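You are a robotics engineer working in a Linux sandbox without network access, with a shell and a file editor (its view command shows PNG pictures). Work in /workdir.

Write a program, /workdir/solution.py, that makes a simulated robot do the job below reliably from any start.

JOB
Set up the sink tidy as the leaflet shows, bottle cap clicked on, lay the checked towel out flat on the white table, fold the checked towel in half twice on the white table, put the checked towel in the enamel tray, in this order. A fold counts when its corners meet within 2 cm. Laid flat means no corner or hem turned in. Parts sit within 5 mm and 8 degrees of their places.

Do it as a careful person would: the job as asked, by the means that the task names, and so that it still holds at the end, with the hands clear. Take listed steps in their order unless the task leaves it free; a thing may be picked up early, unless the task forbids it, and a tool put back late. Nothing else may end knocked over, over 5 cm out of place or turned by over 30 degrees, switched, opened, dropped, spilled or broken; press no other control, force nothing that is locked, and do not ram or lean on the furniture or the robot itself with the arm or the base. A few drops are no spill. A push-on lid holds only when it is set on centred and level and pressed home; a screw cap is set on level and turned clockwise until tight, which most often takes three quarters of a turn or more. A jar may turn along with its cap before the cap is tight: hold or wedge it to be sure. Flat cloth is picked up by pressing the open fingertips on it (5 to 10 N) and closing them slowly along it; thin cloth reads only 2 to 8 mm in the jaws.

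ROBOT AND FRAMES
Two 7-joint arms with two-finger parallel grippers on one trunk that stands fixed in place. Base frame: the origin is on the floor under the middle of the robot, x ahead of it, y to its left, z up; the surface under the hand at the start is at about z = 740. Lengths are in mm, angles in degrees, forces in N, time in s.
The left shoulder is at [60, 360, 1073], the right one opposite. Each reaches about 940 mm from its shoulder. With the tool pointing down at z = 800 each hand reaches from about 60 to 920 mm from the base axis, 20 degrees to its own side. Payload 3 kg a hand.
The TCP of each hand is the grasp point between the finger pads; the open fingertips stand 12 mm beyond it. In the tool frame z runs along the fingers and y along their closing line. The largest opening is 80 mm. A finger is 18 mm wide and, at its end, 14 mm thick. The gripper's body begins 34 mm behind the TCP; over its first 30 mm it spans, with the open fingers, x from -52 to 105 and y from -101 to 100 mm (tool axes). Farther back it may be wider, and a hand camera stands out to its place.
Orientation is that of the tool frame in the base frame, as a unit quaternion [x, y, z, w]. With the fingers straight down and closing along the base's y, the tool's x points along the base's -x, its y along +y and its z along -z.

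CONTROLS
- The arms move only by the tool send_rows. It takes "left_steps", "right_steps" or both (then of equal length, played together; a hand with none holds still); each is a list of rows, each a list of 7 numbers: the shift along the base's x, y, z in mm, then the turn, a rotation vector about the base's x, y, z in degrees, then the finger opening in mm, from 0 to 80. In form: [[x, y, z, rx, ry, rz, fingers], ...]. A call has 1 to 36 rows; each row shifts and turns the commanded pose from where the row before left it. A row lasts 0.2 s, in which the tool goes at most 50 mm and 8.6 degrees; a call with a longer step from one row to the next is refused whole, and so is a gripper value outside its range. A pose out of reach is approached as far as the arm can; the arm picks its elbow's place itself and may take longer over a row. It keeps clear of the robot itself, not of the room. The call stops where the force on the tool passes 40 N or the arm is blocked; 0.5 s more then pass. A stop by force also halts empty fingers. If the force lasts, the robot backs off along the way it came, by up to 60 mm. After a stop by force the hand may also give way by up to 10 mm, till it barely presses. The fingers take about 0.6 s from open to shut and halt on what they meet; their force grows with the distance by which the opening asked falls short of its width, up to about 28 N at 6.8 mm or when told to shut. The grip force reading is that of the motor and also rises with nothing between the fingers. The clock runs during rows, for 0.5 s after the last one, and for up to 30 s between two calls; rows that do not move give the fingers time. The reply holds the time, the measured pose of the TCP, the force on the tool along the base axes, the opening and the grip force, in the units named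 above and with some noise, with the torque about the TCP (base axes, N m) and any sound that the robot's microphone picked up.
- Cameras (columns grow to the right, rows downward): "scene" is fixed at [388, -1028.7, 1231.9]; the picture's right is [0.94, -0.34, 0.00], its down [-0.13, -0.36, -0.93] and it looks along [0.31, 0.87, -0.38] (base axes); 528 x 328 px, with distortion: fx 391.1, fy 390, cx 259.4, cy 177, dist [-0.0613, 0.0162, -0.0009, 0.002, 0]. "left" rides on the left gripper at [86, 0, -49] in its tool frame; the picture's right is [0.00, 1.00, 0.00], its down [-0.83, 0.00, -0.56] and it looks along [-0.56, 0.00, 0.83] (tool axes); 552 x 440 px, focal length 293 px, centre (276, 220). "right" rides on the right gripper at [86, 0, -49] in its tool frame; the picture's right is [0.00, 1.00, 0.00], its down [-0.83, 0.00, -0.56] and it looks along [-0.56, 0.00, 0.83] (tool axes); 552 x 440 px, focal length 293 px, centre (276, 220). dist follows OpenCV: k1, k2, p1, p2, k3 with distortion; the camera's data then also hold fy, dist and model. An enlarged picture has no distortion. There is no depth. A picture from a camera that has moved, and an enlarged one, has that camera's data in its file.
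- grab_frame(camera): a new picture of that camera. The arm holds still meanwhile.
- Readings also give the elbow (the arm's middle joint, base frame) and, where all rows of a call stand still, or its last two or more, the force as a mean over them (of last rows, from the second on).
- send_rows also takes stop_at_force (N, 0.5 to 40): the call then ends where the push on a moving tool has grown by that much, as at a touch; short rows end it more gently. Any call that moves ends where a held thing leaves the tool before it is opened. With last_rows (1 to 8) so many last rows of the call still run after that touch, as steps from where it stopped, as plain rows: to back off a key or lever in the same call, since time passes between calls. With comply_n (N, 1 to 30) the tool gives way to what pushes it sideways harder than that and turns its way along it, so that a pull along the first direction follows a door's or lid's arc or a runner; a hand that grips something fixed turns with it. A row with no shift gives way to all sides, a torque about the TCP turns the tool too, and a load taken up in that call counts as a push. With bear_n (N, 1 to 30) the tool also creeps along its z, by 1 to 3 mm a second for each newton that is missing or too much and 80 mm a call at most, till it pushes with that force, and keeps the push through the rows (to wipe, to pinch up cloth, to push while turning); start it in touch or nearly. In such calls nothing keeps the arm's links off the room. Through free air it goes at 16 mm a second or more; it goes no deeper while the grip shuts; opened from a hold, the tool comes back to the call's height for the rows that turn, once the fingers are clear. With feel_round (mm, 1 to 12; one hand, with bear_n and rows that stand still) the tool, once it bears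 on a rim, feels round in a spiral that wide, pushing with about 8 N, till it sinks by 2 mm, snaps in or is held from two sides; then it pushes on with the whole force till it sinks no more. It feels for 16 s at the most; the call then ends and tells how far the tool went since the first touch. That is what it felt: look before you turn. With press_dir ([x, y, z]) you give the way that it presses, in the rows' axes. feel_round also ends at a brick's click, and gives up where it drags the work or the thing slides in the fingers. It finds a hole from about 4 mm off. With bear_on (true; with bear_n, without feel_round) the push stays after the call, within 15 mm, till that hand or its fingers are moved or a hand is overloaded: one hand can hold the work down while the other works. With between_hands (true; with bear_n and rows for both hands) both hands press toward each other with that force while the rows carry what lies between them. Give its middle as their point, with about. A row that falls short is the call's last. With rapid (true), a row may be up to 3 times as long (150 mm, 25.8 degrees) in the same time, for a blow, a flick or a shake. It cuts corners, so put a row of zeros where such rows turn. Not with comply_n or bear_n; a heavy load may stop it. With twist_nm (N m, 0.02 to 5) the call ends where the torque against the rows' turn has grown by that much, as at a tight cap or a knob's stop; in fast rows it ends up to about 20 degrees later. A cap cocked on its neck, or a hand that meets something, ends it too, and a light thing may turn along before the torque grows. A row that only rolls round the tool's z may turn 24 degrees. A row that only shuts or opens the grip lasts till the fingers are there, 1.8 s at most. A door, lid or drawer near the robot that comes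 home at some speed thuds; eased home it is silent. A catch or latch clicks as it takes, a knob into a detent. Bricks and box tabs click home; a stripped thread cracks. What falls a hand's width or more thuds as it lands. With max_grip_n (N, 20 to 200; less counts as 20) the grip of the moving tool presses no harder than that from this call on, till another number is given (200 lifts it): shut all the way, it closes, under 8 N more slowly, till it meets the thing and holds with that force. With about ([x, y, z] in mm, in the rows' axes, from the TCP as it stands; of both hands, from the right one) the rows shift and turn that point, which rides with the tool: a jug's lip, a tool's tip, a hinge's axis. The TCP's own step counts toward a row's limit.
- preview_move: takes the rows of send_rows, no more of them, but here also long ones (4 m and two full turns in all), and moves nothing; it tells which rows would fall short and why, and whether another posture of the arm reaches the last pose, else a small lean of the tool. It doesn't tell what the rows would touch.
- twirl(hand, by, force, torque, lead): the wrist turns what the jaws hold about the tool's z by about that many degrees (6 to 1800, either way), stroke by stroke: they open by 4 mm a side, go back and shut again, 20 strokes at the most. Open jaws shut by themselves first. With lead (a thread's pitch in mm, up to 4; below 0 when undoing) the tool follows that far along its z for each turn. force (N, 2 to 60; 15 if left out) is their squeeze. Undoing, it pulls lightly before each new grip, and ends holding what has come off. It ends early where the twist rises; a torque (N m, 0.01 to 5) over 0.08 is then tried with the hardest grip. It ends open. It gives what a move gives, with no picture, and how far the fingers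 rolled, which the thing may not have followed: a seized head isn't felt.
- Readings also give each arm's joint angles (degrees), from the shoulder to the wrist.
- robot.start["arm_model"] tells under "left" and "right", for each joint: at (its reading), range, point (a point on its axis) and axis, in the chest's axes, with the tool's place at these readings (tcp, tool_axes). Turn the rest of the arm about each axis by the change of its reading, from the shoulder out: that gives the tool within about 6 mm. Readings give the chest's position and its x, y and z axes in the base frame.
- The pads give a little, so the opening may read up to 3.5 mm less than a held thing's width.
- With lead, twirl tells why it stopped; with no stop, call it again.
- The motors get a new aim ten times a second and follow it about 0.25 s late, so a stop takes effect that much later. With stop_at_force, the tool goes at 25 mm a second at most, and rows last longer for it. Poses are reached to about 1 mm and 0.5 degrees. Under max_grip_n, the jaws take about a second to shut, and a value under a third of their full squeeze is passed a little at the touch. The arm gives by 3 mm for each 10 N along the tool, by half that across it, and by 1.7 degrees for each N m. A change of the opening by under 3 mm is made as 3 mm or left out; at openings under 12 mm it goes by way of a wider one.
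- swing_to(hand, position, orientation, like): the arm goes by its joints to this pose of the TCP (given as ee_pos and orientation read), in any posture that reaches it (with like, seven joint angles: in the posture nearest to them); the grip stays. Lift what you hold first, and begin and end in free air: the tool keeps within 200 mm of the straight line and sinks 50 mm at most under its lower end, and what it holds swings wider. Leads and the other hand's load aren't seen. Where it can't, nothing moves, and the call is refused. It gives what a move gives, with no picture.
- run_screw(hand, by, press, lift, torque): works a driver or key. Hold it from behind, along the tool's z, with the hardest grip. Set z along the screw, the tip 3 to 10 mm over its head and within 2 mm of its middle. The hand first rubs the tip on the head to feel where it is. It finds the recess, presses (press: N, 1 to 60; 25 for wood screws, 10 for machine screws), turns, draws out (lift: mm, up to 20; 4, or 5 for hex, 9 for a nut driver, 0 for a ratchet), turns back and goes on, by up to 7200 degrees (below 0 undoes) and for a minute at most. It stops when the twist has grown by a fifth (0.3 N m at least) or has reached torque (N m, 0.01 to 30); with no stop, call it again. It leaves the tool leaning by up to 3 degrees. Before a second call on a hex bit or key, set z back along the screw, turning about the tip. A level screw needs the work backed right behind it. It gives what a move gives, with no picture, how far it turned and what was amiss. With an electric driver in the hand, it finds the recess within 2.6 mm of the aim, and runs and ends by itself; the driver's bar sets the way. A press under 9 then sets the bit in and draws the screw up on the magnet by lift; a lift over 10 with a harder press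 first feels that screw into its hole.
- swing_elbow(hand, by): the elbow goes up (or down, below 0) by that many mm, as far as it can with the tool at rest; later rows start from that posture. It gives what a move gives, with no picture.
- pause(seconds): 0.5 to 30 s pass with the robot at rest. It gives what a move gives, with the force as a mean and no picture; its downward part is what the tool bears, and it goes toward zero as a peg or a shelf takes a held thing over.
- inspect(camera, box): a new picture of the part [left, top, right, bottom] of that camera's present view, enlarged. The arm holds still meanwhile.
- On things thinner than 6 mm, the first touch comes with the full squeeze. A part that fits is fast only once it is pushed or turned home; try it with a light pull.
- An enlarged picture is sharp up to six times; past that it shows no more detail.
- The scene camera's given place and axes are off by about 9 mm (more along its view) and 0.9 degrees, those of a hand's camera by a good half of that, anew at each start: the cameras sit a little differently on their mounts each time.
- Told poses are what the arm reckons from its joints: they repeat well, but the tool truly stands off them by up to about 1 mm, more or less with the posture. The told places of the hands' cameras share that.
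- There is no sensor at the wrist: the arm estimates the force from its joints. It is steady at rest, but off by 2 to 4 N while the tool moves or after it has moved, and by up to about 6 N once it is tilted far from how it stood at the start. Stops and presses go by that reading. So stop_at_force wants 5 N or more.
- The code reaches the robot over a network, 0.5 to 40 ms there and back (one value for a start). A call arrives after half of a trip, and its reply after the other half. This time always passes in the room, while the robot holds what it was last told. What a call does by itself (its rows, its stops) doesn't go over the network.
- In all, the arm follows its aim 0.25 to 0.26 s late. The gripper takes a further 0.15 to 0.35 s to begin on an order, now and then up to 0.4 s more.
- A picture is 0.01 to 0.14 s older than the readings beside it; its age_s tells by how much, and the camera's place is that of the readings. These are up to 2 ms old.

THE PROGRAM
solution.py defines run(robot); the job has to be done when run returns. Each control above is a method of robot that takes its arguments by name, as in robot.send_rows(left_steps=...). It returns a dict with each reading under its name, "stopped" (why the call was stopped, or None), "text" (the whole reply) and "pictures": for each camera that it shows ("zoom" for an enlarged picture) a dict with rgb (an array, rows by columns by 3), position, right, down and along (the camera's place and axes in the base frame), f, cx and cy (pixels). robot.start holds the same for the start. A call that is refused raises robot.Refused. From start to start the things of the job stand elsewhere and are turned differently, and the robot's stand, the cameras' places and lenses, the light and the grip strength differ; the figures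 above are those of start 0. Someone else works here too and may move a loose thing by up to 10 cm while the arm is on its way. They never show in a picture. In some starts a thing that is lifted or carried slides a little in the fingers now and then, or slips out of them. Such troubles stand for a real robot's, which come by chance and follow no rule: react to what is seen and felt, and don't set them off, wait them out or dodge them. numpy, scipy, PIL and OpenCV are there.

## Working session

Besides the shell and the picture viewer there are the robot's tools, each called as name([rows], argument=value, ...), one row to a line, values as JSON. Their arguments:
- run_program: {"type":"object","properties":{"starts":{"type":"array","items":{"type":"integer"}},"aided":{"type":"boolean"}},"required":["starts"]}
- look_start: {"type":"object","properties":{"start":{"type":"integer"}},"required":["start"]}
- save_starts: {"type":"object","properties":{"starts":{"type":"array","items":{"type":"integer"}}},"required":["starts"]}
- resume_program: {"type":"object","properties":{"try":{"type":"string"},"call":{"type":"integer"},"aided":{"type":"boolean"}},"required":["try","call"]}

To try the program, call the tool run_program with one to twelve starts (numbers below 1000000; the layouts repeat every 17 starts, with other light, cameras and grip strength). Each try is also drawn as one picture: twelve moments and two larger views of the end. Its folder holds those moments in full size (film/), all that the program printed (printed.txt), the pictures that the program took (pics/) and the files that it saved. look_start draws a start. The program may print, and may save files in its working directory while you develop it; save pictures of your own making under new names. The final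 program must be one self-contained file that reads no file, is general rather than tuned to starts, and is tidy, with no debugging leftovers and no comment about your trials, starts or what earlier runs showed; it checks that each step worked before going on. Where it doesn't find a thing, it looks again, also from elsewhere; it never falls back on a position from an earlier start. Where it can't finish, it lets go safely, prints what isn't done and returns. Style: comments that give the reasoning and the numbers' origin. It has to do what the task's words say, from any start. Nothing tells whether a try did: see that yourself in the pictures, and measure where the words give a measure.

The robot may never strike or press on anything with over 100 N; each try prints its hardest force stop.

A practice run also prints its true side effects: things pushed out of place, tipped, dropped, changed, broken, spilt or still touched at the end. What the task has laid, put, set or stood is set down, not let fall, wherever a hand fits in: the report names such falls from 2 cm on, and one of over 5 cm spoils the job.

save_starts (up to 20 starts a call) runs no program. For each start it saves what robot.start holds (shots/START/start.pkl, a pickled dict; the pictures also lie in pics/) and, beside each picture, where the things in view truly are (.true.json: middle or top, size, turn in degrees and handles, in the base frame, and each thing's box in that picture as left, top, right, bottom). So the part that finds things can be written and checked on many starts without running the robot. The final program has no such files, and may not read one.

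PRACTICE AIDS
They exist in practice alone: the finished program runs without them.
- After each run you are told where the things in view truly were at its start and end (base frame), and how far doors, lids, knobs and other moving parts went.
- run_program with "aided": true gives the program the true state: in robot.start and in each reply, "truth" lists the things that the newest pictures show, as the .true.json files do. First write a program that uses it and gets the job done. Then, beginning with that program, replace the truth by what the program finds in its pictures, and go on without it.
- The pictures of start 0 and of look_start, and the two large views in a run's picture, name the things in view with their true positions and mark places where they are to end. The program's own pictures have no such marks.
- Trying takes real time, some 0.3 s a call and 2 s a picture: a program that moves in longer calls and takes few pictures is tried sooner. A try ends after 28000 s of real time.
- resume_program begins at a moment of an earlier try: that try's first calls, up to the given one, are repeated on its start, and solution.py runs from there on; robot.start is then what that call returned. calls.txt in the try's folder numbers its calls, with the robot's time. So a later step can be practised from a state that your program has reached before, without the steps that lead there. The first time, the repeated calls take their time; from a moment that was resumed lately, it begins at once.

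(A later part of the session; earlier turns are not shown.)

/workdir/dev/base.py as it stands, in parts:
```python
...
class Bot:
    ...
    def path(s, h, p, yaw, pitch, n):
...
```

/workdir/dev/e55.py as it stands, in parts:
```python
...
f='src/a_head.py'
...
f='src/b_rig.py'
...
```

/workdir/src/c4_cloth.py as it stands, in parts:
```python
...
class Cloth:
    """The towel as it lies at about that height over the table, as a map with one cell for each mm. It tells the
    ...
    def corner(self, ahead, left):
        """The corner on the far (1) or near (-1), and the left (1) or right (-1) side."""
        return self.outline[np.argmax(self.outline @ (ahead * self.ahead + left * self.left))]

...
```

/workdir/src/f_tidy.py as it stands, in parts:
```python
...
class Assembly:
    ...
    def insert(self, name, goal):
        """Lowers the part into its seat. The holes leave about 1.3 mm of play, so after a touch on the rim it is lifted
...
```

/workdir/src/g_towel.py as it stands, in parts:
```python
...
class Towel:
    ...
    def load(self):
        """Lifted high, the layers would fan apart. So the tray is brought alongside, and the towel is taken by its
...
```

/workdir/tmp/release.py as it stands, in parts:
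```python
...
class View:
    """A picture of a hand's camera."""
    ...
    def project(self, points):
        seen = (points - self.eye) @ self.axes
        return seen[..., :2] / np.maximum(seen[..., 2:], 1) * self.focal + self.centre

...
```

run_program(starts=[101,102,103,104,105,106,107,108,109,110,111,112])

```text
start 101: the program ran to its end; ended at 587 s after 279 calls; force stops 0; side effects: none; picture: runs/071_start101/film.png
truly, at the start (base frame, mm): sink tidy middle [671.0, -328.0, 756.0], turned -47.0 degrees; dish sponge middle [568.0, -133.0, 769.0], turned 110.0 degrees; brush cup middle [370.0, -210.0, 773.0], turned -44.0 degrees; pot brush middle [488.0, -375.0, 790.0], turned 40.0 degrees; soap bottle middle [521.0, -234.0, 797.0], turned 51.0 degrees; bottle cap middle [484.0, -457.0, 753.0], turned 135.0 degrees; checked towel middle [516.0, 81.0, 750.0], its own corners [[394.0, -72.0, 741.0], [709.0, 12.0, 741.0], [646.0, 216.0, 741.0], [323.0, 137.0, 741.0]], 44% lying open; white table top [675.0, 70.0, 740.0], turned 90.0 degrees; towel tray top [510.0, 395.0, 744.0], turned -101.0 degrees; sink tidy leaflet middle [910.0, -220.0, 873.0], turned -90.0 degrees; enamel tray middle [510.0, 395.0, 754.0], turned -101.0 degrees
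truly, at the end (base frame, mm): sink tidy middle [672.0, -329.0, 756.0], turned -47.0 degrees; dish sponge middle [697.0, -304.0, 775.0], turned -47.0 degrees; brush cup middle [634.0, -312.0, 779.0], turned -61.0 degrees; pot brush middle [632.0, -311.0, 800.0], turned 53.0 degrees; soap bottle middle [687.0, -368.0, 803.0], turned -45.0 degrees; bottle cap middle [687.0, -368.0, 860.0], turned 113.0 degrees; checked towel middle [496.0, 401.0, 748.0], its own corners [[613.0, 303.0, 747.0], [605.0, 301.0, 745.0], [596.0, 305.0, 763.0], [609.0, 300.0, 751.0]], 26% lying open; white table top [675.0, 70.0, 740.0], turned 90.0 degrees; towel tray top [505.0, 396.0, 744.0], turned -100.0 degrees; enamel tray middle [505.0, 396.0, 754.0], turned -100.0 degrees

start 102: the program ran to its end; ended at 583 s after 285 calls; force stops 0; side effects: none; picture: runs/071_start102/film.png
truly, at the start (base frame, mm): sink tidy middle [501.0, -283.0, 756.0], turned 154.0 degrees; dish sponge middle [700.0, -323.0, 769.0], turned -46.0 degrees; brush cup middle [405.0, -141.0, 773.0], turned -103.0 degrees; pot brush middle [437.0, -440.0, 790.0], turned 97.0 degrees; soap bottle middle [525.0, -425.0, 797.0], turned -146.0 degrees; bottle cap middle [484.0, -151.0, 753.0], turned 22.0 degrees; checked towel middle [544.0, 117.0, 753.0], its own corners [[408.0, -19.0, 741.0], [729.0, 38.0, 741.0], [683.0, 244.0, 741.0], [356.0, 197.0, 741.0]], 39% lying open; white table top [675.0, 70.0, 740.0], turned 90.0 degrees; towel tray top [580.0, 491.0, 744.0], turned -74.0 degrees; sink tidy leaflet middle [865.0, -259.0, 873.0], turned -86.0 degrees; enamel tray middle [580.0, 491.0, 754.0], turned -74.0 degrees
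truly, at the end (base frame, mm): sink tidy middle [501.0, -283.0, 756.0], turned 154.0 degrees; dish sponge middle [484.0, -315.0, 775.0], turned 154.0 degrees; brush cup middle [542.0, -285.0, 779.0], turned -129.0 degrees; pot brush middle [541.0, -287.0, 800.0], turned 122.0 degrees; soap bottle middle [473.0, -252.0, 803.0], turned 153.0 degrees; bottle cap middle [473.0, -252.0, 860.0], turned -69.0 degrees; checked towel middle [568.0, 492.0, 748.0], its own corners [[424.0, 526.0, 746.0], [426.0, 529.0, 745.0], [427.0, 541.0, 749.0], [426.0, 525.0, 748.0]], 27% lying open; white table top [675.0, 70.0, 740.0], turned 90.0 degrees; towel tray top [571.0, 489.0, 744.0], turned -73.0 degrees; enamel tray middle [571.0, 489.0, 754.0], turned -73.0 degrees

start 103: the program ran to its end; ended at 650 s after 315 calls; force stops 0; side effects: none; picture: runs/071_start103/film.png
truly, at the start (base frame, mm): sink tidy middle [646.0, -353.0, 756.0], turned 104.0 degrees; dish sponge middle [804.0, -208.0, 769.0], turned 76.0 degrees; brush cup middle [484.0, -126.0, 773.0], turned 142.0 degrees; pot brush middle [471.0, -431.0, 790.0], turned -110.0 degrees; soap bottle middle [797.0, -317.0, 797.0], turned 29.0 degrees; bottle cap middle [691.0, -201.0, 753.0], turned 121.0 degrees; checked towel middle [659.0, 128.0, 753.0], its own corners [[506.0, 11.0, 741.0], [832.0, 25.0, 741.0], [812.0, 240.0, 743.0], [484.0, 232.0, 741.0]], 39% lying open; white table top [775.0, 70.0, 740.0], turned 90.0 degrees; towel tray top [650.0, 488.0, 744.0], turned -78.0 degrees; enamel tray middle [650.0, 488.0, 754.0], turned -78.0 degrees
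truly, at the end (base frame, mm): sink tidy middle [646.0, -353.0, 756.0], turned 104.0 degrees; dish sponge middle [610.0, -360.0, 775.0], turned 103.0 degrees; brush cup middle [670.0, -388.0, 779.0], turned 116.0 degrees; pot brush middle [669.0, -388.0, 800.0], turned -107.0 degrees; soap bottle middle [653.0, -312.0, 803.0], turned 109.0 degrees; bottle cap middle [653.0, -312.0, 860.0], turned 114.0 degrees; checked towel middle [658.0, 502.0, 748.0], its own corners [[518.0, 553.0, 747.0], [521.0, 557.0, 745.0], [532.0, 559.0, 750.0], [518.0, 545.0, 748.0]], 27% lying open; white table top [775.0, 70.0, 740.0], turned 90.0 degrees; towel tray top [646.0, 490.0, 744.0], turned -78.0 degrees; enamel tray middle [646.0, 490.0, 754.0], turned -78.0 degrees

start 104: the program ran to its end; ended at 759 s after 347 calls; force stops 0; side effects: none; picture: runs/071_start104/film.png
truly, at the start (base frame, mm): sink tidy middle [609.0, -203.0, 756.0], turned 89.0 degrees; dish sponge middle [761.0, -268.0, 769.0], turned 138.0 degrees; brush cup middle [544.0, -384.0, 773.0], turned -134.0 degrees; pot brush middle [626.0, -448.0, 790.0], turned -7.0 degrees; soap bottle middle [770.0, -157.0, 797.0], turned -179.0 degrees; bottle cap middle [458.0, -405.0, 753.0], turned -19.0 degrees; checked towel middle [654.0, 69.0, 753.0], its own corners [[467.0, 23.0, 741.0], [771.0, -95.0, 741.0], [839.0, 110.0, 742.0], [535.0, 234.0, 741.0]], 40% lying open; white table top [775.0, 70.0, 740.0], turned 90.0 degrees; towel tray top [747.0, 500.0, 744.0], turned -79.0 degrees
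truly, at the end (base frame, mm): sink tidy middle [609.0, -203.0, 756.0], turned 89.0 degrees; dish sponge middle [572.0, -204.0, 775.0], turned 89.0 degrees; brush cup middle [624.0, -244.0, 779.0], turned -118.0 degrees; pot brush middle [624.0, -244.0, 800.0], turned -2.0 degrees; soap bottle middle [627.0, -165.0, 803.0], turned 90.0 degrees; bottle cap middle [627.0, -165.0, 860.0], turned 0.0 degrees; checked towel middle [750.0, 511.0, 748.0], its own corners [[610.0, 568.0, 746.0], [615.0, 574.0, 745.0], [615.0, 566.0, 759.0], [613.0, 573.0, 751.0]], 26% lying open; white table top [775.0, 70.0, 740.0], turned 90.0 degrees; towel tray top [743.0, 500.0, 744.0], turned -79.0 degrees; enamel tray middle [743.0, 500.0, 754.0], turned -79.0 degrees

start 105: the program ran to its end; ended at 591 s after 286 calls; force stops 0; side effects: none; picture: runs/071_start105/film.png
truly, at the start (base frame, mm): sink tidy middle [547.0, -189.0, 756.0], turned -180.0 degrees; dish sponge middle [768.0, -227.0, 769.0], turned 130.0 degrees; brush cup middle [463.0, -427.0, 773.0], turned 123.0 degrees; pot brush middle [809.0, -451.0, 790.0], turned 165.0 degrees; soap bottle middle [595.0, -325.0, 797.0], turned 81.0 degrees; bottle cap middle [475.0, -540.0, 753.0], turned -65.0 degrees; checked towel middle [700.0, 41.0, 753.0], its own corners [[542.0, -70.0, 741.0], [868.0, -70.0, 741.0], [861.0, 141.0, 743.0], [530.0, 152.0, 741.0]], 39% lying open; white table top [775.0, 20.0, 740.0], turned 90.0 degrees; towel tray top [685.0, 376.0, 744.0], turned -90.0 degrees; enamel tray middle [685.0, 376.0, 754.0], turned -90.0 degrees
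truly, at the end (base frame, mm): sink tidy middle [547.0, -190.0, 756.0], turned -180.0 degrees; dish sponge middle [546.0, -227.0, 775.0], turned -179.0 degrees; brush cup middle [586.0, -174.0, 779.0], turned 164.0 degrees; pot brush middle [586.0, -174.0, 800.0], turned -175.0 degrees; soap bottle middle [508.0, -175.0, 803.0], turned 180.0 degrees; bottle cap middle [508.0, -175.0, 860.0], turned -15.0 degrees; checked towel middle [678.0, 370.0, 747.0], its own corners [[805.0, 282.0, 746.0], [799.0, 279.0, 745.0], [797.0, 286.0, 753.0], [797.0, 282.0, 748.0]], 27% lying open; white table top [775.0, 20.0, 740.0], turned 90.0 degrees; towel tray top [680.0, 374.0, 744.0], turned -90.0 degrees; enamel tray middle [680.0, 374.0, 754.0], turned -90.0 degrees

start 106: the program ran to its end; ended at 537 s after 266 calls; force stops 0; side effects: none; picture: runs/071_start106/film.png
truly, at the start (base frame, mm): sink tidy middle [568.0, -382.0, 756.0], turned -89.0 degrees; dish sponge middle [447.0, -419.0, 769.0], turned 113.0 degrees; brush cup middle [608.0, -208.0, 773.0], turned 59.0 degrees; pot brush middle [591.0, -505.0, 790.0], turned 111.0 degrees; soap bottle middle [777.0, -445.0, 797.0], turned -57.0 degrees; bottle cap middle [786.0, -341.0, 753.0], turned 35.0 degrees; checked towel middle [617.0, 6.0, 753.0], its own corners [[466.0, -114.0, 741.0], [791.0, -97.0, 741.0], [768.0, 119.0, 743.0], [440.0, 108.0, 741.0]], 40% lying open; white table top [775.0, 20.0, 740.0], turned 90.0 degrees; towel tray top [621.0, 330.0, 744.0], turned -92.0 degrees; enamel tray middle [621.0, 330.0, 754.0], turned -92.0 degrees
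truly, at the end (base frame, mm): sink tidy middle [569.0, -382.0, 756.0], turned -88.0 degrees; dish sponge middle [605.0, -382.0, 775.0], turned -89.0 degrees; brush cup middle [552.0, -345.0, 779.0], turned 50.0 degrees; pot brush middle [552.0, -344.0, 800.0], turned 132.0 degrees; soap bottle middle [555.0, -422.0, 803.0], turned -88.0 degrees; bottle cap middle [555.0, -422.0, 860.0], turned 27.0 degrees; checked towel middle [628.0, 328.0, 748.0], its own corners [[755.0, 250.0, 746.0], [751.0, 247.0, 745.0], [752.0, 248.0, 750.0], [757.0, 246.0, 748.0]], 26% lying open; white table top [775.0, 20.0, 740.0], turned 90.0 degrees; towel tray top [620.0, 329.0, 744.0], turned -92.0 degrees; enamel tray middle [620.0, 329.0, 754.0], turned -92.0 degrees

start 107: the program ran to its end; ended at 610 s after 295 calls; force stops 1, the hardest at 40 N; side effects: none; picture: runs/071_start107/film.png
truly, at the start (base frame, mm): sink tidy middle [578.0, -408.0, 756.0], turned -125.0 degrees; dish sponge middle [714.0, -125.0, 769.0], turned -77.0 degrees; brush cup middle [398.0, -261.0, 773.0], turned -160.0 degrees; pot brush middle [499.0, -164.0, 790.0], turned -48.0 degrees; soap bottle middle [594.0, -224.0, 797.0], turned 150.0 degrees; bottle cap middle [346.0, -396.0, 753.0], turned 93.0 degrees; checked towel middle [568.0, 117.0, 753.0], its own corners [[387.0, 52.0, 741.0], [702.0, -34.0, 741.0], [747.0, 177.0, 747.0], [433.0, 268.0, 741.0]], 39% lying open; white table top [675.0, 70.0, 740.0], turned 90.0 degrees; towel tray top [567.0, 452.0, 744.0], turned -97.0 degrees; enamel tray middle [567.0, 452.0, 754.0], turned -97.0 degrees; sink tidy leaflet middle [869.0, -265.0, 873.0], turned -87.0 degrees
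truly, at the end (base frame, mm): sink tidy middle [578.0, -408.0, 756.0], turned -125.0 degrees; dish sponge middle [608.0, -431.0, 775.0], turned -125.0 degrees; brush cup middle [588.0, -367.0, 779.0], turned 155.0 degrees; pot brush middle [587.0, -367.0, 800.0], turned -54.0 degrees; soap bottle middle [543.0, -431.0, 803.0], turned -125.0 degrees; bottle cap middle [543.0, -431.0, 860.0], turned 87.0 degrees; checked towel middle [595.0, 438.0, 748.0], its own corners [[709.0, 367.0, 747.0], [706.0, 340.0, 745.0], [683.0, 334.0, 756.0], [708.0, 359.0, 754.0]], 27% lying open; white table top [675.0, 70.0, 740.0], turned 90.0 degrees; towel tray top [563.0, 453.0, 744.0], turned -97.0 degrees; enamel tray middle [563.0, 453.0, 754.0], turned -97.0 degrees

start 108: the program ran to its end; ended at 859 s after 390 calls; force stops 0; side effects: none; picture: runs/071_start108/film.png
truly, at the start (base frame, mm): sink tidy middle [513.0, -355.0, 756.0], turned 58.0 degrees; dish sponge middle [580.0, -150.0, 769.0], turned -112.0 degrees; brush cup middle [467.0, -193.0, 773.0], turned 142.0 degrees; pot brush middle [305.0, -273.0, 790.0], turned 16.0 degrees; soap bottle middle [678.0, -315.0, 797.0], turned 2.0 degrees; bottle cap middle [367.0, -187.0, 753.0], turned -106.0 degrees; checked towel middle [499.0, 157.0, 751.0], its own corners [[341.0, 42.0, 741.0], [667.0, 41.0, 741.0], [658.0, 255.0, 741.0], [327.0, 262.0, 741.0]], 43% lying open; white table top [625.0, 70.0, 740.0], turned 90.0 degrees; towel tray top [478.0, 461.0, 744.0], turned -69.0 degrees; sink tidy leaflet middle [842.0, -181.0, 873.0], turned -84.0 degrees; enamel tray middle [478.0, 461.0, 754.0], turned -69.0 degrees
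truly, at the end (base frame, mm): sink tidy middle [514.0, -355.0, 756.0], turned 58.0 degrees; dish sponge middle [483.0, -336.0, 775.0], turned 58.0 degrees; brush cup middle [507.0, -396.0, 779.0], turned 90.0 degrees; pot brush middle [506.0, -396.0, 800.0], turned -6.0 degrees; soap bottle middle [548.0, -329.0, 803.0], turned 58.0 degrees; bottle cap middle [548.0, -329.0, 860.0], turned -128.0 degrees; checked towel middle [533.0, 127.0, 745.0], its own corners [[403.0, -139.0, 741.0], [610.0, -120.0, 759.0], [613.0, 324.0, 741.0], [400.0, 377.0, 741.0]], 60% lying open; white table top [625.0, 70.0, 740.0], turned 90.0 degrees; towel tray top [478.0, 570.0, 744.0], turned -69.0 degrees; enamel tray middle [478.0, 570.0, 754.0], turned -69.0 degrees
Not done: laying the towel flat, folding it twice, putting it in the tray; the towel does not lie flat.

start 109: the program ran to its end; ended at 536 s after 272 calls; force stops 0; side effects: none; picture: runs/071_start109/film.png
truly, at the start (base frame, mm): sink tidy middle [502.0, -379.0, 756.0], turned -31.0 degrees; dish sponge middle [674.0, -427.0, 769.0], turned 11.0 degrees; brush cup middle [532.0, -203.0, 773.0], turned -119.0 degrees; pot brush middle [433.0, -514.0, 790.0], turned 130.0 degrees; soap bottle middle [699.0, -209.0, 797.0], turned -104.0 degrees; bottle cap middle [742.0, -335.0, 753.0], turned -171.0 degrees; checked towel middle [579.0, 33.0, 753.0], its own corners [[400.0, -36.0, 741.0], [715.0, -116.0, 741.0], [758.0, 95.0, 746.0], [443.0, 183.0, 741.0]], 39% lying open; white table top [725.0, 20.0, 740.0], turned 90.0 degrees; towel tray top [568.0, 336.0, 744.0], turned -77.0 degrees; enamel tray middle [568.0, 336.0, 754.0], turned -77.0 degrees
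truly, at the end (base frame, mm): sink tidy middle [502.0, -379.0, 756.0], turned -31.0 degrees; dish sponge middle [521.0, -348.0, 775.0], turned -31.0 degrees; brush cup middle [461.0, -373.0, 779.0], turned -130.0 degrees; pot brush middle [462.0, -373.0, 800.0], turned 148.0 degrees; soap bottle middle [527.0, -412.0, 803.0], turned -33.0 degrees; bottle cap middle [527.0, -412.0, 860.0], turned 177.0 degrees; checked towel middle [561.0, 338.0, 747.0], its own corners [[428.0, 393.0, 746.0], [430.0, 397.0, 745.0], [416.0, 387.0, 749.0], [411.0, 387.0, 746.0]], 27% lying open; white table top [725.0, 20.0, 740.0], turned 90.0 degrees; towel tray top [573.0, 336.0, 744.0], turned -77.0 degrees; enamel tray middle [573.0, 336.0, 754.0], turned -77.0 degrees

start 110: the program ran to its end; ended at 567 s after 284 calls; force stops 0; side effects: none; picture: runs/071_start110/film.png
truly, at the start (base frame, mm): sink tidy middle [617.0, -421.0, 756.0], turned -65.0 degrees; dish sponge middle [449.0, -502.0, 769.0], turned -77.0 degrees; brush cup middle [755.0, -194.0, 773.0], turned 9.0 degrees; pot brush middle [554.0, -262.0, 790.0], turned 135.0 degrees; soap bottle middle [860.0, -477.0, 797.0], turned -78.0 degrees; bottle cap middle [667.0, -173.0, 753.0], turned -171.0 degrees; checked towel middle [640.0, 93.0, 753.0], its own corners [[465.0, 13.0, 741.0], [785.0, -46.0, 741.0], [815.0, 166.0, 743.0], [493.0, 235.0, 741.0]], 39% lying open; white table top [775.0, 20.0, 740.0], turned 90.0 degrees; towel tray top [657.0, 356.0, 744.0], turned -101.0 degrees; enamel tray middle [657.0, 356.0, 754.0], turned -101.0 degrees
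truly, at the end (base frame, mm): sink tidy middle [617.0, -420.0, 756.0], turned -65.0 degrees; dish sponge middle [649.0, -405.0, 775.0], turned -65.0 degrees; brush cup middle [585.0, -392.0, 779.0], turned -6.0 degrees; pot brush middle [586.0, -392.0, 800.0], turned 121.0 degrees; soap bottle middle [619.0, -462.0, 803.0], turned -66.0 degrees; bottle cap middle [619.0, -462.0, 860.0], turned 169.0 degrees; checked towel middle [652.0, 355.0, 747.0], its own corners [[759.0, 248.0, 747.0], [752.0, 245.0, 745.0], [752.0, 250.0, 753.0], [755.0, 249.0, 752.0]], 26% lying open; white table top [775.0, 20.0, 740.0], turned 90.0 degrees; towel tray top [656.0, 356.0, 744.0], turned -101.0 degrees; enamel tray middle [656.0, 356.0, 754.0], turned -101.0 degrees

start 111: the program ran to its end; ended at 574 s after 285 calls; force stops 0; side effects: none; picture: runs/071_start111/film.png
truly, at the start (base frame, mm): sink tidy middle [607.0, -199.0, 756.0], turned 22.0 degrees; dish sponge middle [711.0, -361.0, 769.0], turned 92.0 degrees; brush cup middle [454.0, -204.0, 773.0], turned 21.0 degrees; pot brush middle [613.0, -357.0, 790.0], turned 174.0 degrees; soap bottle middle [570.0, -459.0, 797.0], turned 115.0 degrees; bottle cap middle [339.0, -458.0, 753.0], turned 97.0 degrees; checked towel middle [565.0, 65.0, 753.0], its own corners [[374.0, 39.0, 741.0], [663.0, -111.0, 741.0], [754.0, 86.0, 743.0], [465.0, 242.0, 741.0]], 39% lying open; white table top [675.0, 20.0, 740.0], turned 90.0 degrees; towel tray top [630.0, 353.0, 744.0], turned -98.0 degrees; enamel tray middle [630.0, 353.0, 754.0], turned -98.0 degrees; sink tidy leaflet middle [891.0, -318.0, 873.0], turned -80.0 degrees
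truly, at the end (base frame, mm): sink tidy middle [607.0, -199.0, 756.0], turned 22.0 degrees; dish sponge middle [592.0, -166.0, 775.0], turned 22.0 degrees; brush cup middle [577.0, -229.0, 779.0], turned 43.0 degrees; pot brush middle [577.0, -229.0, 800.0], turned -174.0 degrees; soap bottle middle [650.0, -200.0, 803.0], turned 31.0 degrees; bottle cap middle [650.0, -200.0, 860.0], turned 134.0 degrees; checked towel middle [617.0, 338.0, 748.0], its own corners [[719.0, 226.0, 747.0], [718.0, 226.0, 745.0], [714.0, 231.0, 752.0], [718.0, 232.0, 748.0]], 26% lying open; white table top [675.0, 20.0, 740.0], turned 90.0 degrees; towel tray top [626.0, 354.0, 744.0], turned -98.0 degrees; enamel tray middle [626.0, 354.0, 754.0], turned -98.0 degrees

start 112: the program ran to its end; ended at 594 s after 296 calls; force stops 0; side effects: none; picture: runs/071_start112/film.png
truly, at the start (base frame, mm): sink tidy middle [581.0, -275.0, 756.0], turned 75.0 degrees; dish sponge middle [733.0, -298.0, 769.0], turned -147.0 degrees; brush cup middle [833.0, -189.0, 773.0], turned 158.0 degrees; pot brush middle [667.0, -513.0, 790.0], turned 166.0 degrees; soap bottle middle [564.0, -446.0, 797.0], turned -83.0 degrees; bottle cap middle [598.0, -522.0, 753.0], turned 57.0 degrees; checked towel middle [678.0, 26.0, 753.0], its own corners [[527.0, -93.0, 741.0], [852.0, -76.0, 741.0], [831.0, 137.0, 742.0], [502.0, 128.0, 741.0]], 40% lying open; white table top [825.0, 20.0, 740.0], turned 90.0 degrees; towel tray top [690.0, 390.0, 744.0], turned -78.0 degrees; enamel tray middle [690.0, 390.0, 754.0], turned -78.0 degrees
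truly, at the end (base frame, mm): sink tidy middle [581.0, -275.0, 756.0], turned 75.0 degrees; dish sponge middle [547.0, -268.0, 775.0], turned 75.0 degrees; brush cup middle [586.0, -316.0, 779.0], turned 113.0 degrees; pot brush middle [586.0, -316.0, 800.0], turned -179.0 degrees; soap bottle middle [607.0, -241.0, 803.0], turned 78.0 degrees; bottle cap middle [607.0, -241.0, 860.0], turned 61.0 degrees; checked towel middle [695.0, 391.0, 747.0], its own corners [[558.0, 438.0, 747.0], [562.0, 443.0, 745.0], [553.0, 440.0, 752.0], [547.0, 438.0, 751.0]], 27% lying open; white table top [825.0, 20.0, 740.0], turned 90.0 degrees; towel tray top [693.0, 390.0, 744.0], turned -77.0 degrees; enamel tray middle [693.0, 390.0, 754.0], turned -77.0 degrees
```

```bash
cd /workdir && ls runs/071_start108 runs/071_start108/pics | head -120 | tr '\n' ' '; cat dev/pk.py; head -5 runs/071_start108/calls.txt; cat runs/071_start108/printed.txt
```

```text
runs/071_start108: calls.txt film film.png pics printed.txt solution.py  runs/071_start108/pics: 000_left.json 000_left.png 000_right.json 000_right.png 000_scene.json 000_scene.png 002_left.json 002_left.png 003_right.json 003_right.png 005_left.json 005_left.png 006_right.json 006_right.png 009_left.json 009_left.png 010_right.json 010_right.png 012_left.json 012_left.png 013_right.json 013_right.png 016_right.json 016_right.png 018_right.json 018_right.png 021_right.json 021_right.png 023_right.json 023_right.png 027_left.json 027_left.png 029_left.json 029_left.png 033_left.json 033_left.png 035_left.json 035_left.png 038_right.json 038_right.png 047_right.json 047_right.png 057_right.json 057_right.png 059_right.json 059_right.png 063_right.json 063_right.png 065_right.json 065_right.png 068_right.json 068_right.png 076_right.json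 076_right.png 085_right.json 085_right.png 087_right.json 087_right.png 095_right.json 095_right.png 104_right.json 104_right.png 106_right.json 106_right.png 109_right.json 109_right.png 112_right.json 112_right.png 115_right.json 115_right.png 117_right.json 117_right.png 125_right.json 125_right.png 133_right.json 133_right.png 136_right.json 136_right.png 138_right.json 138_right.png 140_right.json 140_right.png 143_right.json 143_right.png 145_right.json 145_right.png 153_right.json 153_right.png 162_right.json 162_right.png 164_left.json 164_left.png 172_left.json 172_left.png 174_left.json 174_left.png 183_left.json 183_left.png 213_left.json 213_left.png 222_left.json 222_left.png 243_left.json 243_left.png 251_left.json 251_left.png 253_left.json 253_left.png 262_left.json 262_left.png 264_left.json import sys,glob,pickle,cv2,numpy as np,os
# usage: pk.py cols scale glob...
cols=int(sys.argv[1]); sc=float(sys.argv[2]); ims=[]
for g in sys.argv[3:]:
  for f in sorted(glob.glob(g)):
    im=pickle.load(open(f,'rb'))['pic']['rgb'][:,:,::-1] if f.endswith('pkl') else cv2.imread(f)
    c=np.zeros((440,552,3),np.uint8); h,w=min(440,im.shape[0]),min(552,im.shape[1]); c[:h,:w]=im[:h,:w]
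    c=cv2.resize(c,None,fx=sc,fy=sc,interpolation=cv2.INTER_AREA if sc<1 else cv2.INTER_CUBIC)
    cv2.putText(c,f.split('/')[1][4:]+' '+os.path.basename(f)[:-4],(5,14),0,0.45,(0,255,255),1); ims.append(c)
while len(ims)%cols: ims.append(ims[0]*0)
cv2.imwrite('tmp/a.png',np.vstack([np.hstack(ims[i:i+cols]) for i in range(0,len(ims),cols)]))
1 2.2 s send_rows
2 2.2 s grab_frame
3 2.2 s grab_frame
4 4.6 s send_rows
5 4.6 s grab_frame
Not done: laying the towel flat, folding it twice, putting it in the tray; the towel does not lie flat.
```

View /workdir/runs/071_start108/film.png

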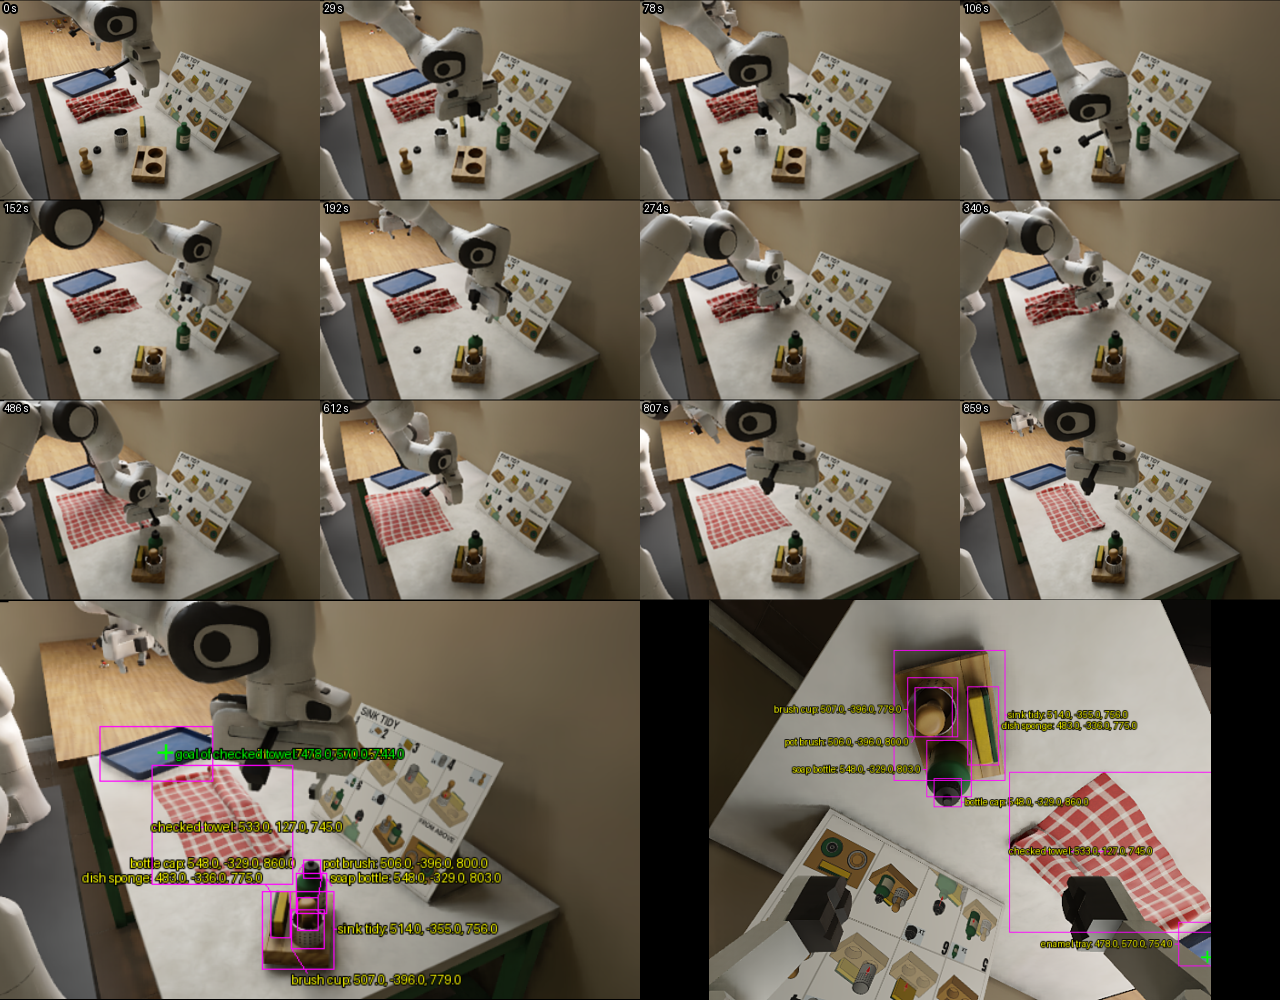

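```bash
cd /workdir && ls runs/071_start108/pics/*_left.png | tail -24 | xargs -n1 basename | tr '\n' ' '; python3 dev/pk.py 5 0.6 $(ls runs/071_start108/pics/*_left.png | tail -20); cat src/c4_cloth.py; sed -n 1,60p src/c2_view.py; cat runs/071_start108/pics/243_left.json
```

```text
183_left.png 213_left.png 222_left.png 243_left.png 251_left.png 253_left.png 262_left.png 264_left.png 274_left.png 283_left.png 309_left.png 317_left.png 319_left.png 328_left.png 330_left.png 338_left.png 347_left.png 365_left.png 385_left.png 393_left.png 402_left.png 409_left.png 418_left.png 437_left.png # ---- Seeing the towel ----

class Cloth:
    """The towel as it lies at about that height over the table, as a map with one cell for each mm. It tells the
    outline, the size along and across its sides, how many checks show, and whether all of it was in the picture."""
    ORIGIN, SHAPE = np.array([150, -450]), (900, 1250)
    REPEAT = 41  # of the pattern

    def __init__(self, view, height=2):
        plan = np.indices(self.SHAPE) + self.ORIGIN[:, None, None]
        pixels = view.project(np.dstack([*plan, np.full(self.SHAPE, TABLE + height)]))
        self.seen = sample(view.free, pixels) > 0.99
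        self.redness = redness = sample(view.colour('red'), pixels) * self.seen
        # Glare pales the red, so the checks are told from the stripes by the deepest red around them.
        red = (redness > np.maximum(0.05, 0.5 * cv2.dilate(redness, np.ones((41, 41), np.uint8)).clip(0, 0.4)))
        red = cv2.morphologyEx(red.astype(np.uint8), cv2.MORPH_OPEN, np.ones((3, 3), np.uint8))
        # The pale stripes between the red checks are 12 mm wide.
        whole = cv2.morphologyEx(red | (redness > 0.12), cv2.MORPH_CLOSE, np.ones((19, 19), np.uint8))
        outlines = cv2.findContours(whole, cv2.RETR_EXTERNAL, cv2.CHAIN_APPROX_NONE)[0]
        self.mask = np.zeros(self.SHAPE, np.uint8)
        self.area = 0
        if outlines:
            outline = max(outlines, key=cv2.contourArea)
            cv2.fillPoly(self.mask, [outline], 1)
            self.area = int(self.mask.sum())
            self.outline = (outline[:, 0, ::-1] + self.ORIGIN).astype(float)
            self.middle = np.array(ndimage.center_of_mass(self.mask)) + self.ORIGIN
            areas = cv2.connectedComponentsWithStats(red & self.mask)[2][:, cv2.CC_STAT_AREA]
            usual = np.median(areas[areas > 300])  # a whole check seems 25 to 29 mm square, depending on the light
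            self.checks = np.count_nonzero(np.abs(areas / usual - 1) < 0.22)
            self.whole = self.seen[cv2.dilate(self.mask, np.ones((7, 7), np.uint8)) > 0].all()
            self.turn = wrap(-cv2.minAreaRect(outline)[2], 0, 90)
            self.ahead, self.left = heading(self.turn), heading(self.turn + 90)
            self.size = np.ptp(self.outline @ np.c_[self.ahead, self.left], axis=0)

    def corner(self, ahead, left):
        """The corner on the far (1) or near (-1), and the left (1) or right (-1) side."""
        return self.outline[np.argmax(self.outline @ (ahead * self.ahead + left * self.left))]

    def side_from(self, corner, roughly):
        """The direction of the side that runs from a corner roughly that way."""
        away = self.outline - corner
        ring = away[np.abs(np.linalg.norm(away, axis=1) - 65) < 2]
        return unit(ring[np.argmax(ring @ roughly)]) if len(ring) else roughly

    def cells(self, points):
        cells = np.clip(np.round(points - self.ORIGIN).astype(int), 0, np.subtract(self.SHAPE, 1))
        return cells[..., 0], cells[..., 1]

    def edge(self, near, outward):
        """How far the cloth reaches beyond a point near its edge (below 0: it ends before the point)."""
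        steps = np.arange(-70, 70)
        on = self.mask[self.cells(near + np.outer(steps, outward))] > 0
        return steps[on][-1] if on.any() else steps[0]

    def spot_along(self, near, outward, opening, inset=10):
        """Where fingers that close along the edge stand with both tips on the cloth."""
        along = np.array([-outward[1], outward[0]])
        reach = min(self.edge(near + side * (opening / 2 + 2) * along, outward) for side in (-1, 0, 1))
        return near + (reach - inset) * outward

    def stripes_from(self, ahead, left):
        """Where the top layer's pattern begins, counted along the hem from the outline at a corner. It is read from
        one repeat that lies far enough in to be on the top layer."""
        outward = left * self.left
        lanes = self.corner(ahead, left) - np.outer(np.arange(5, 45), ahead * self.ahead)
        lanes += np.median([self.edge(lane, outward) for lane in lanes]) * outward
        steps = 30 + np.arange(self.REPEAT)
        wave = self.redness[self.cells(lanes[:, None] - np.outer(steps, outward))].mean(axis=0)
        return np.angle(wave @ np.exp(2j * np.pi * steps / self.REPEAT)) / (2 * np.pi) * self.REPEAT
# ---- Pictures, and fitting shapes to them ----

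def ramp(value, low, high):
    return np.clip((value - low) / (high - low), 0, 1)


def colour_maps(rgb, tone):
    """The brightest third of a picture is the white table, which cancels the light's strength and cast. The bounds
    lie midway between the things' measured colours. Brushed steel is grey like a shadow, but has a grain."""
    smooth = cv2.GaussianBlur(rgb, (0, 0), 0.6)
    bright = smooth.sum(axis=2)
    white = np.median(smooth[bright >= np.percentile(bright, 70)], axis=0)
    red, green, blue = np.moveaxis(smooth / white, -1, 0)
    total = red + green + blue + 0.08
    warm, sunny = np.log((red + 0.04) / (green + 0.04)), np.log((green + 0.04) / (blue + 0.04))
    yellow = ramp(sunny - 3.3 * warm, 0.05, 0.2) * ramp(warm, -0.12, 0) * ramp(green - blue, 0.1, 0.2)
    grey = ramp(np.abs(warm) + np.abs(sunny), 0.35, 0.2)
    grain = tone.mean(axis=2) - cv2.GaussianBlur(tone.mean(axis=2), (0, 0), 2)
    grain = cv2.GaussianBlur(np.abs(grain), (0, 0), 1.5)
    maps = {'red': np.minimum(red - green, 2 * (red - green - 2 * (green - blue))) / total,
            'wood': ramp(red - blue, 0.15, 0.25) * ramp(sunny - warm, -0.02, 0.06) * (1 - yellow),
            'yellow': yellow,
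            'green': ramp(-warm, 0.12, 0.3) * ramp(sunny, 0.02, 0.12),
            'blue': ramp(-warm, 0.02, 0.07) * ramp(-sunny, 0.03, 0.09),
            'black': ramp(total / 3, 0.45, 0.3) * grey,
            'steel': ramp(grain - np.median(grain), 0.004, 0.03) * cv2.erode(grey, np.ones((5, 5), np.uint8)),
            'white': np.minimum(total / 3, 1)}
    maps['foam'] = np.maximum(maps['yellow'], maps['green'])
    return {name: values.astype(np.float32) for name, values in maps.items()}


class View:
    """A picture of a hand's camera."""

    def __init__(self, picture, opening, mount):
        self.rgb = picture['rgb'].astype(np.float32)
        self.focal, self.centre = picture['f'], np.array([picture['cx'], picture['cy']]) - 0.5
        self.told_eye = np.array(picture['position'], float)
        self.told_axes = np.array([picture['right'], picture['down'], picture['along']], float).T
        self.tone = np.log(cv2.GaussianBlur(self.rgb, (0, 0), 0.7) + 40)
        self.colours = {}
        self.correct(mount)
        self.free = self.outside_fingers(opening)

    def correct(self, mount):
        """The mount is the camera's true shift (mm) and turn (degrees) from its told place, in its own axes."""
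        self.eye = self.told_eye + self.told_axes @ mount[:3]
        self.axes = self.told_axes @ Rotation.from_rotvec(mount[3:], degrees=True).as_matrix()

    def project(self, points):
        seen = (points - self.eye) @ self.axes
        return seen[..., :2] / np.maximum(seen[..., 2:], 1) * self.focal + self.centre

    def outside_fingers(self, opening):
        """A map that is 1 where the hand's own fingers do not cover the picture."""
        free = np.ones(self.rgb.shape[:2], np.float32)
        free[:3] = free[-3:] = free[:, :3] = free[:, -3:] = 0
        for side in (-1, 1):
            finger = np.vstack([grid([-11, 11], side * (opening / 2 + np.array([-1.5, 17])), [13, -12]),
                                grid([-14, 14], side * (opening / 2 + np.array([6, 42])), [-36])])
{"position": [461.8, 110.2, 1247.0], "right": [0.0001, -1.0, 0.002], "down": [-0.9769, 0.0003, 0.2138], "along": [-0.2138, -0.002, -0.9769], "f": 292.6, "cx": 276.0, "cy": 220.0, "age_s": 0.108}
```

View /workdir/tmp/a.png

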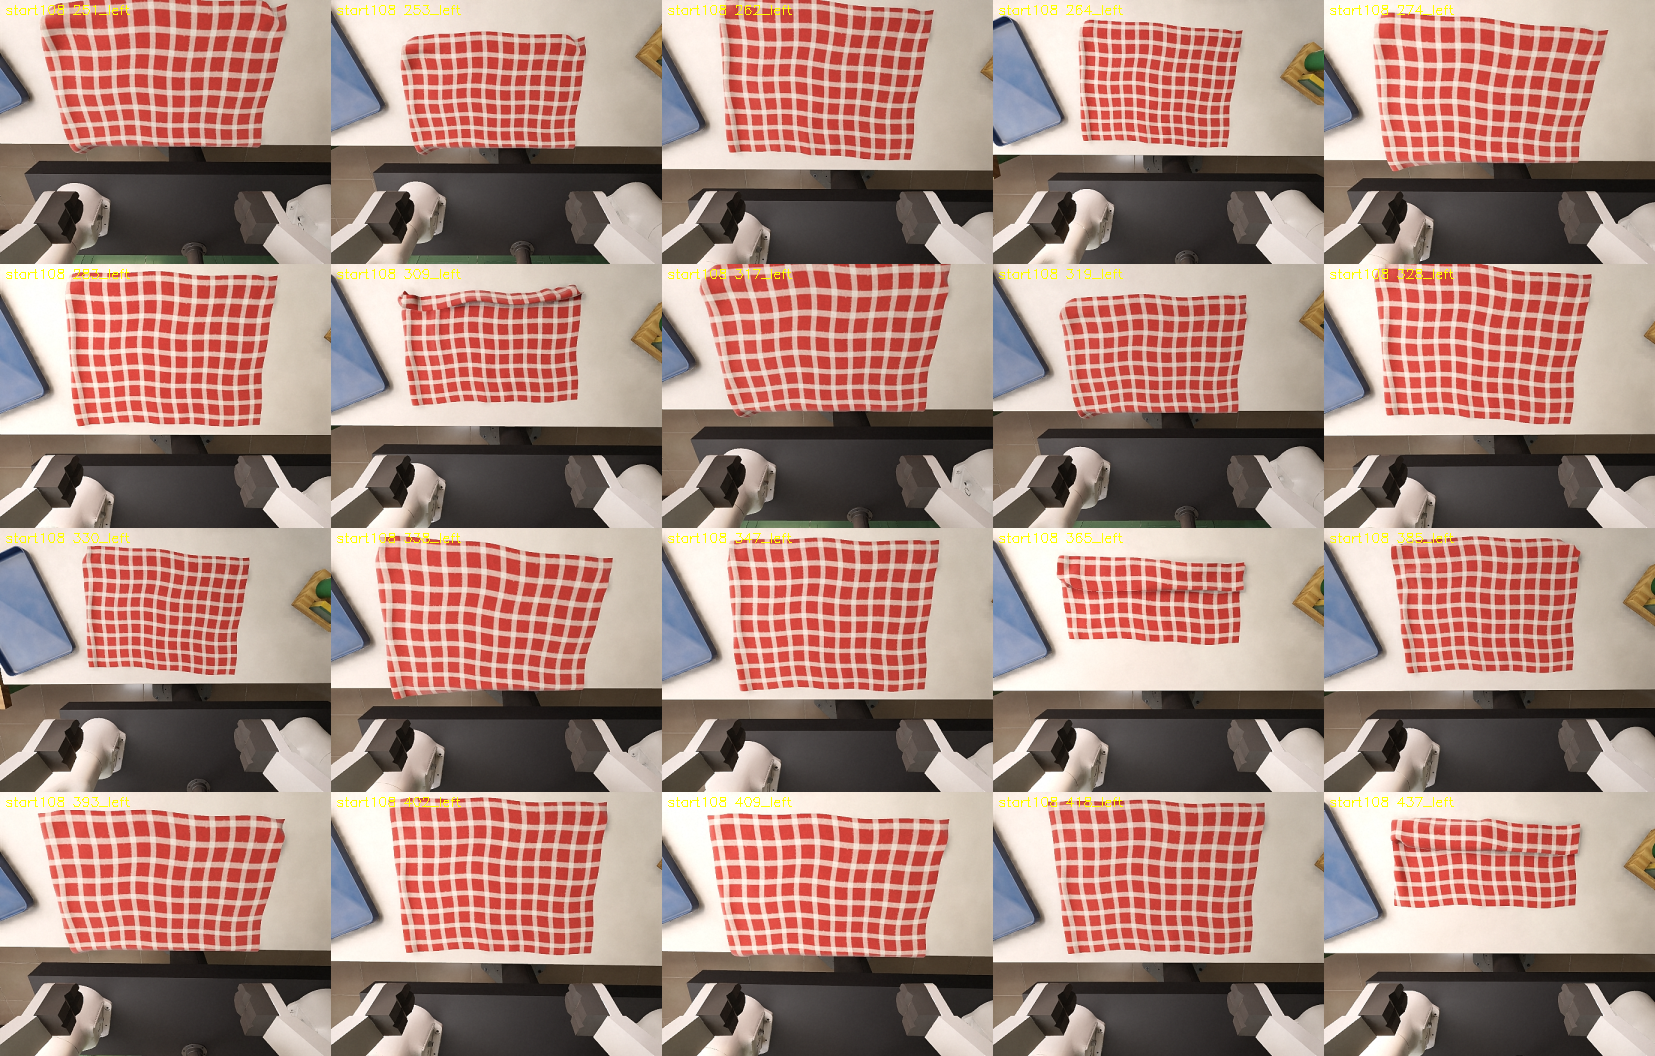

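```bash
cd /workdir && cat > dev/png.py <<'EOF'
import sys, json, cv2, numpy as np, glob, os
sys.path.insert(0,'/workdir')
import importlib, solution as S
def view(f, opening=80, mount=np.zeros(6)):
    p=json.load(open(f[:-4]+'.json')); p['rgb']=cv2.imread(f)[:,:,::-1].copy()
    return S.View(p, opening, mount)
def plan(v, lo, hi, sc=1.5, h=2):
    xs=np.arange(hi[0],lo[0],-1/sc); ys=np.arange(hi[1],lo[1],-1/sc)
    X,Y=np.meshgrid(xs,ys,indexing='ij'); px=v.project(np.dstack([X,Y,np.full(X.shape,740.+h)])).astype(np.float32)
    return cv2.remap(v.rgb[:,:,::-1].astype(np.uint8),px[...,0],px[...,1],cv2.INTER_CUBIC)
def sides(c):
    k=np.array([c.corner(*s) for s in ((-1,-1),(1,-1),(1,1),(-1,1))]); return np.linalg.norm(k-np.roll(k,-1,0),axis=1).round()
EOF
cat > tmp/z1.py <<'EOF'
exec(open('/workdir/dev/png.py').read())
ims=[]
for n in (183,213,222,243,264,283,309,330,347,365,385,402,418,437):
    v=view(f'runs/071_start108/pics/{n}_left.png'); c=S.Cloth(v,2.4)
    print(n,sides(c),c.checks,c.area,c.whole)
    if n in (213,222,243,283,365,418):
        im=plan(v,(280,-170),(740,450),0.9); cv2.putText(im,str(n),(5,15),0,.5,(0,255,255),1); ims.append(im)
cv2.imwrite('tmp/a.png',np.vstack([np.hstack(ims[:3]),np.hstack(ims[3:])]))
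EOF
python3 tmp/z1.py
```

```text
183 [330. 314. 333. 232.] 37 91243 True
213 [346. 330. 333. 238.] 36 97890 True
222 [338. 331. 332. 256.] 37 100789 True
243 [282. 471. 295. 476.] 66 143091 True
264 [353. 456. 357. 479.] 88 168826 True
283 [356. 460. 360. 487.] 88 172333 True
309 [304. 459. 292. 484.] 64 141469 True
330 [353. 461. 358. 483.] 88 171060 True
347 [355. 463. 359. 491.] 88 173781 True
365 [210. 483. 213. 483.] 37 103898 True
385 [320. 486. 338. 487.] 87 170102 True
402 [355. 486. 361. 486.] 88 174348 True
418 [354. 487. 361. 487.] 88 173888 True
437 [212. 488. 222. 518.] 50 110959 True
```

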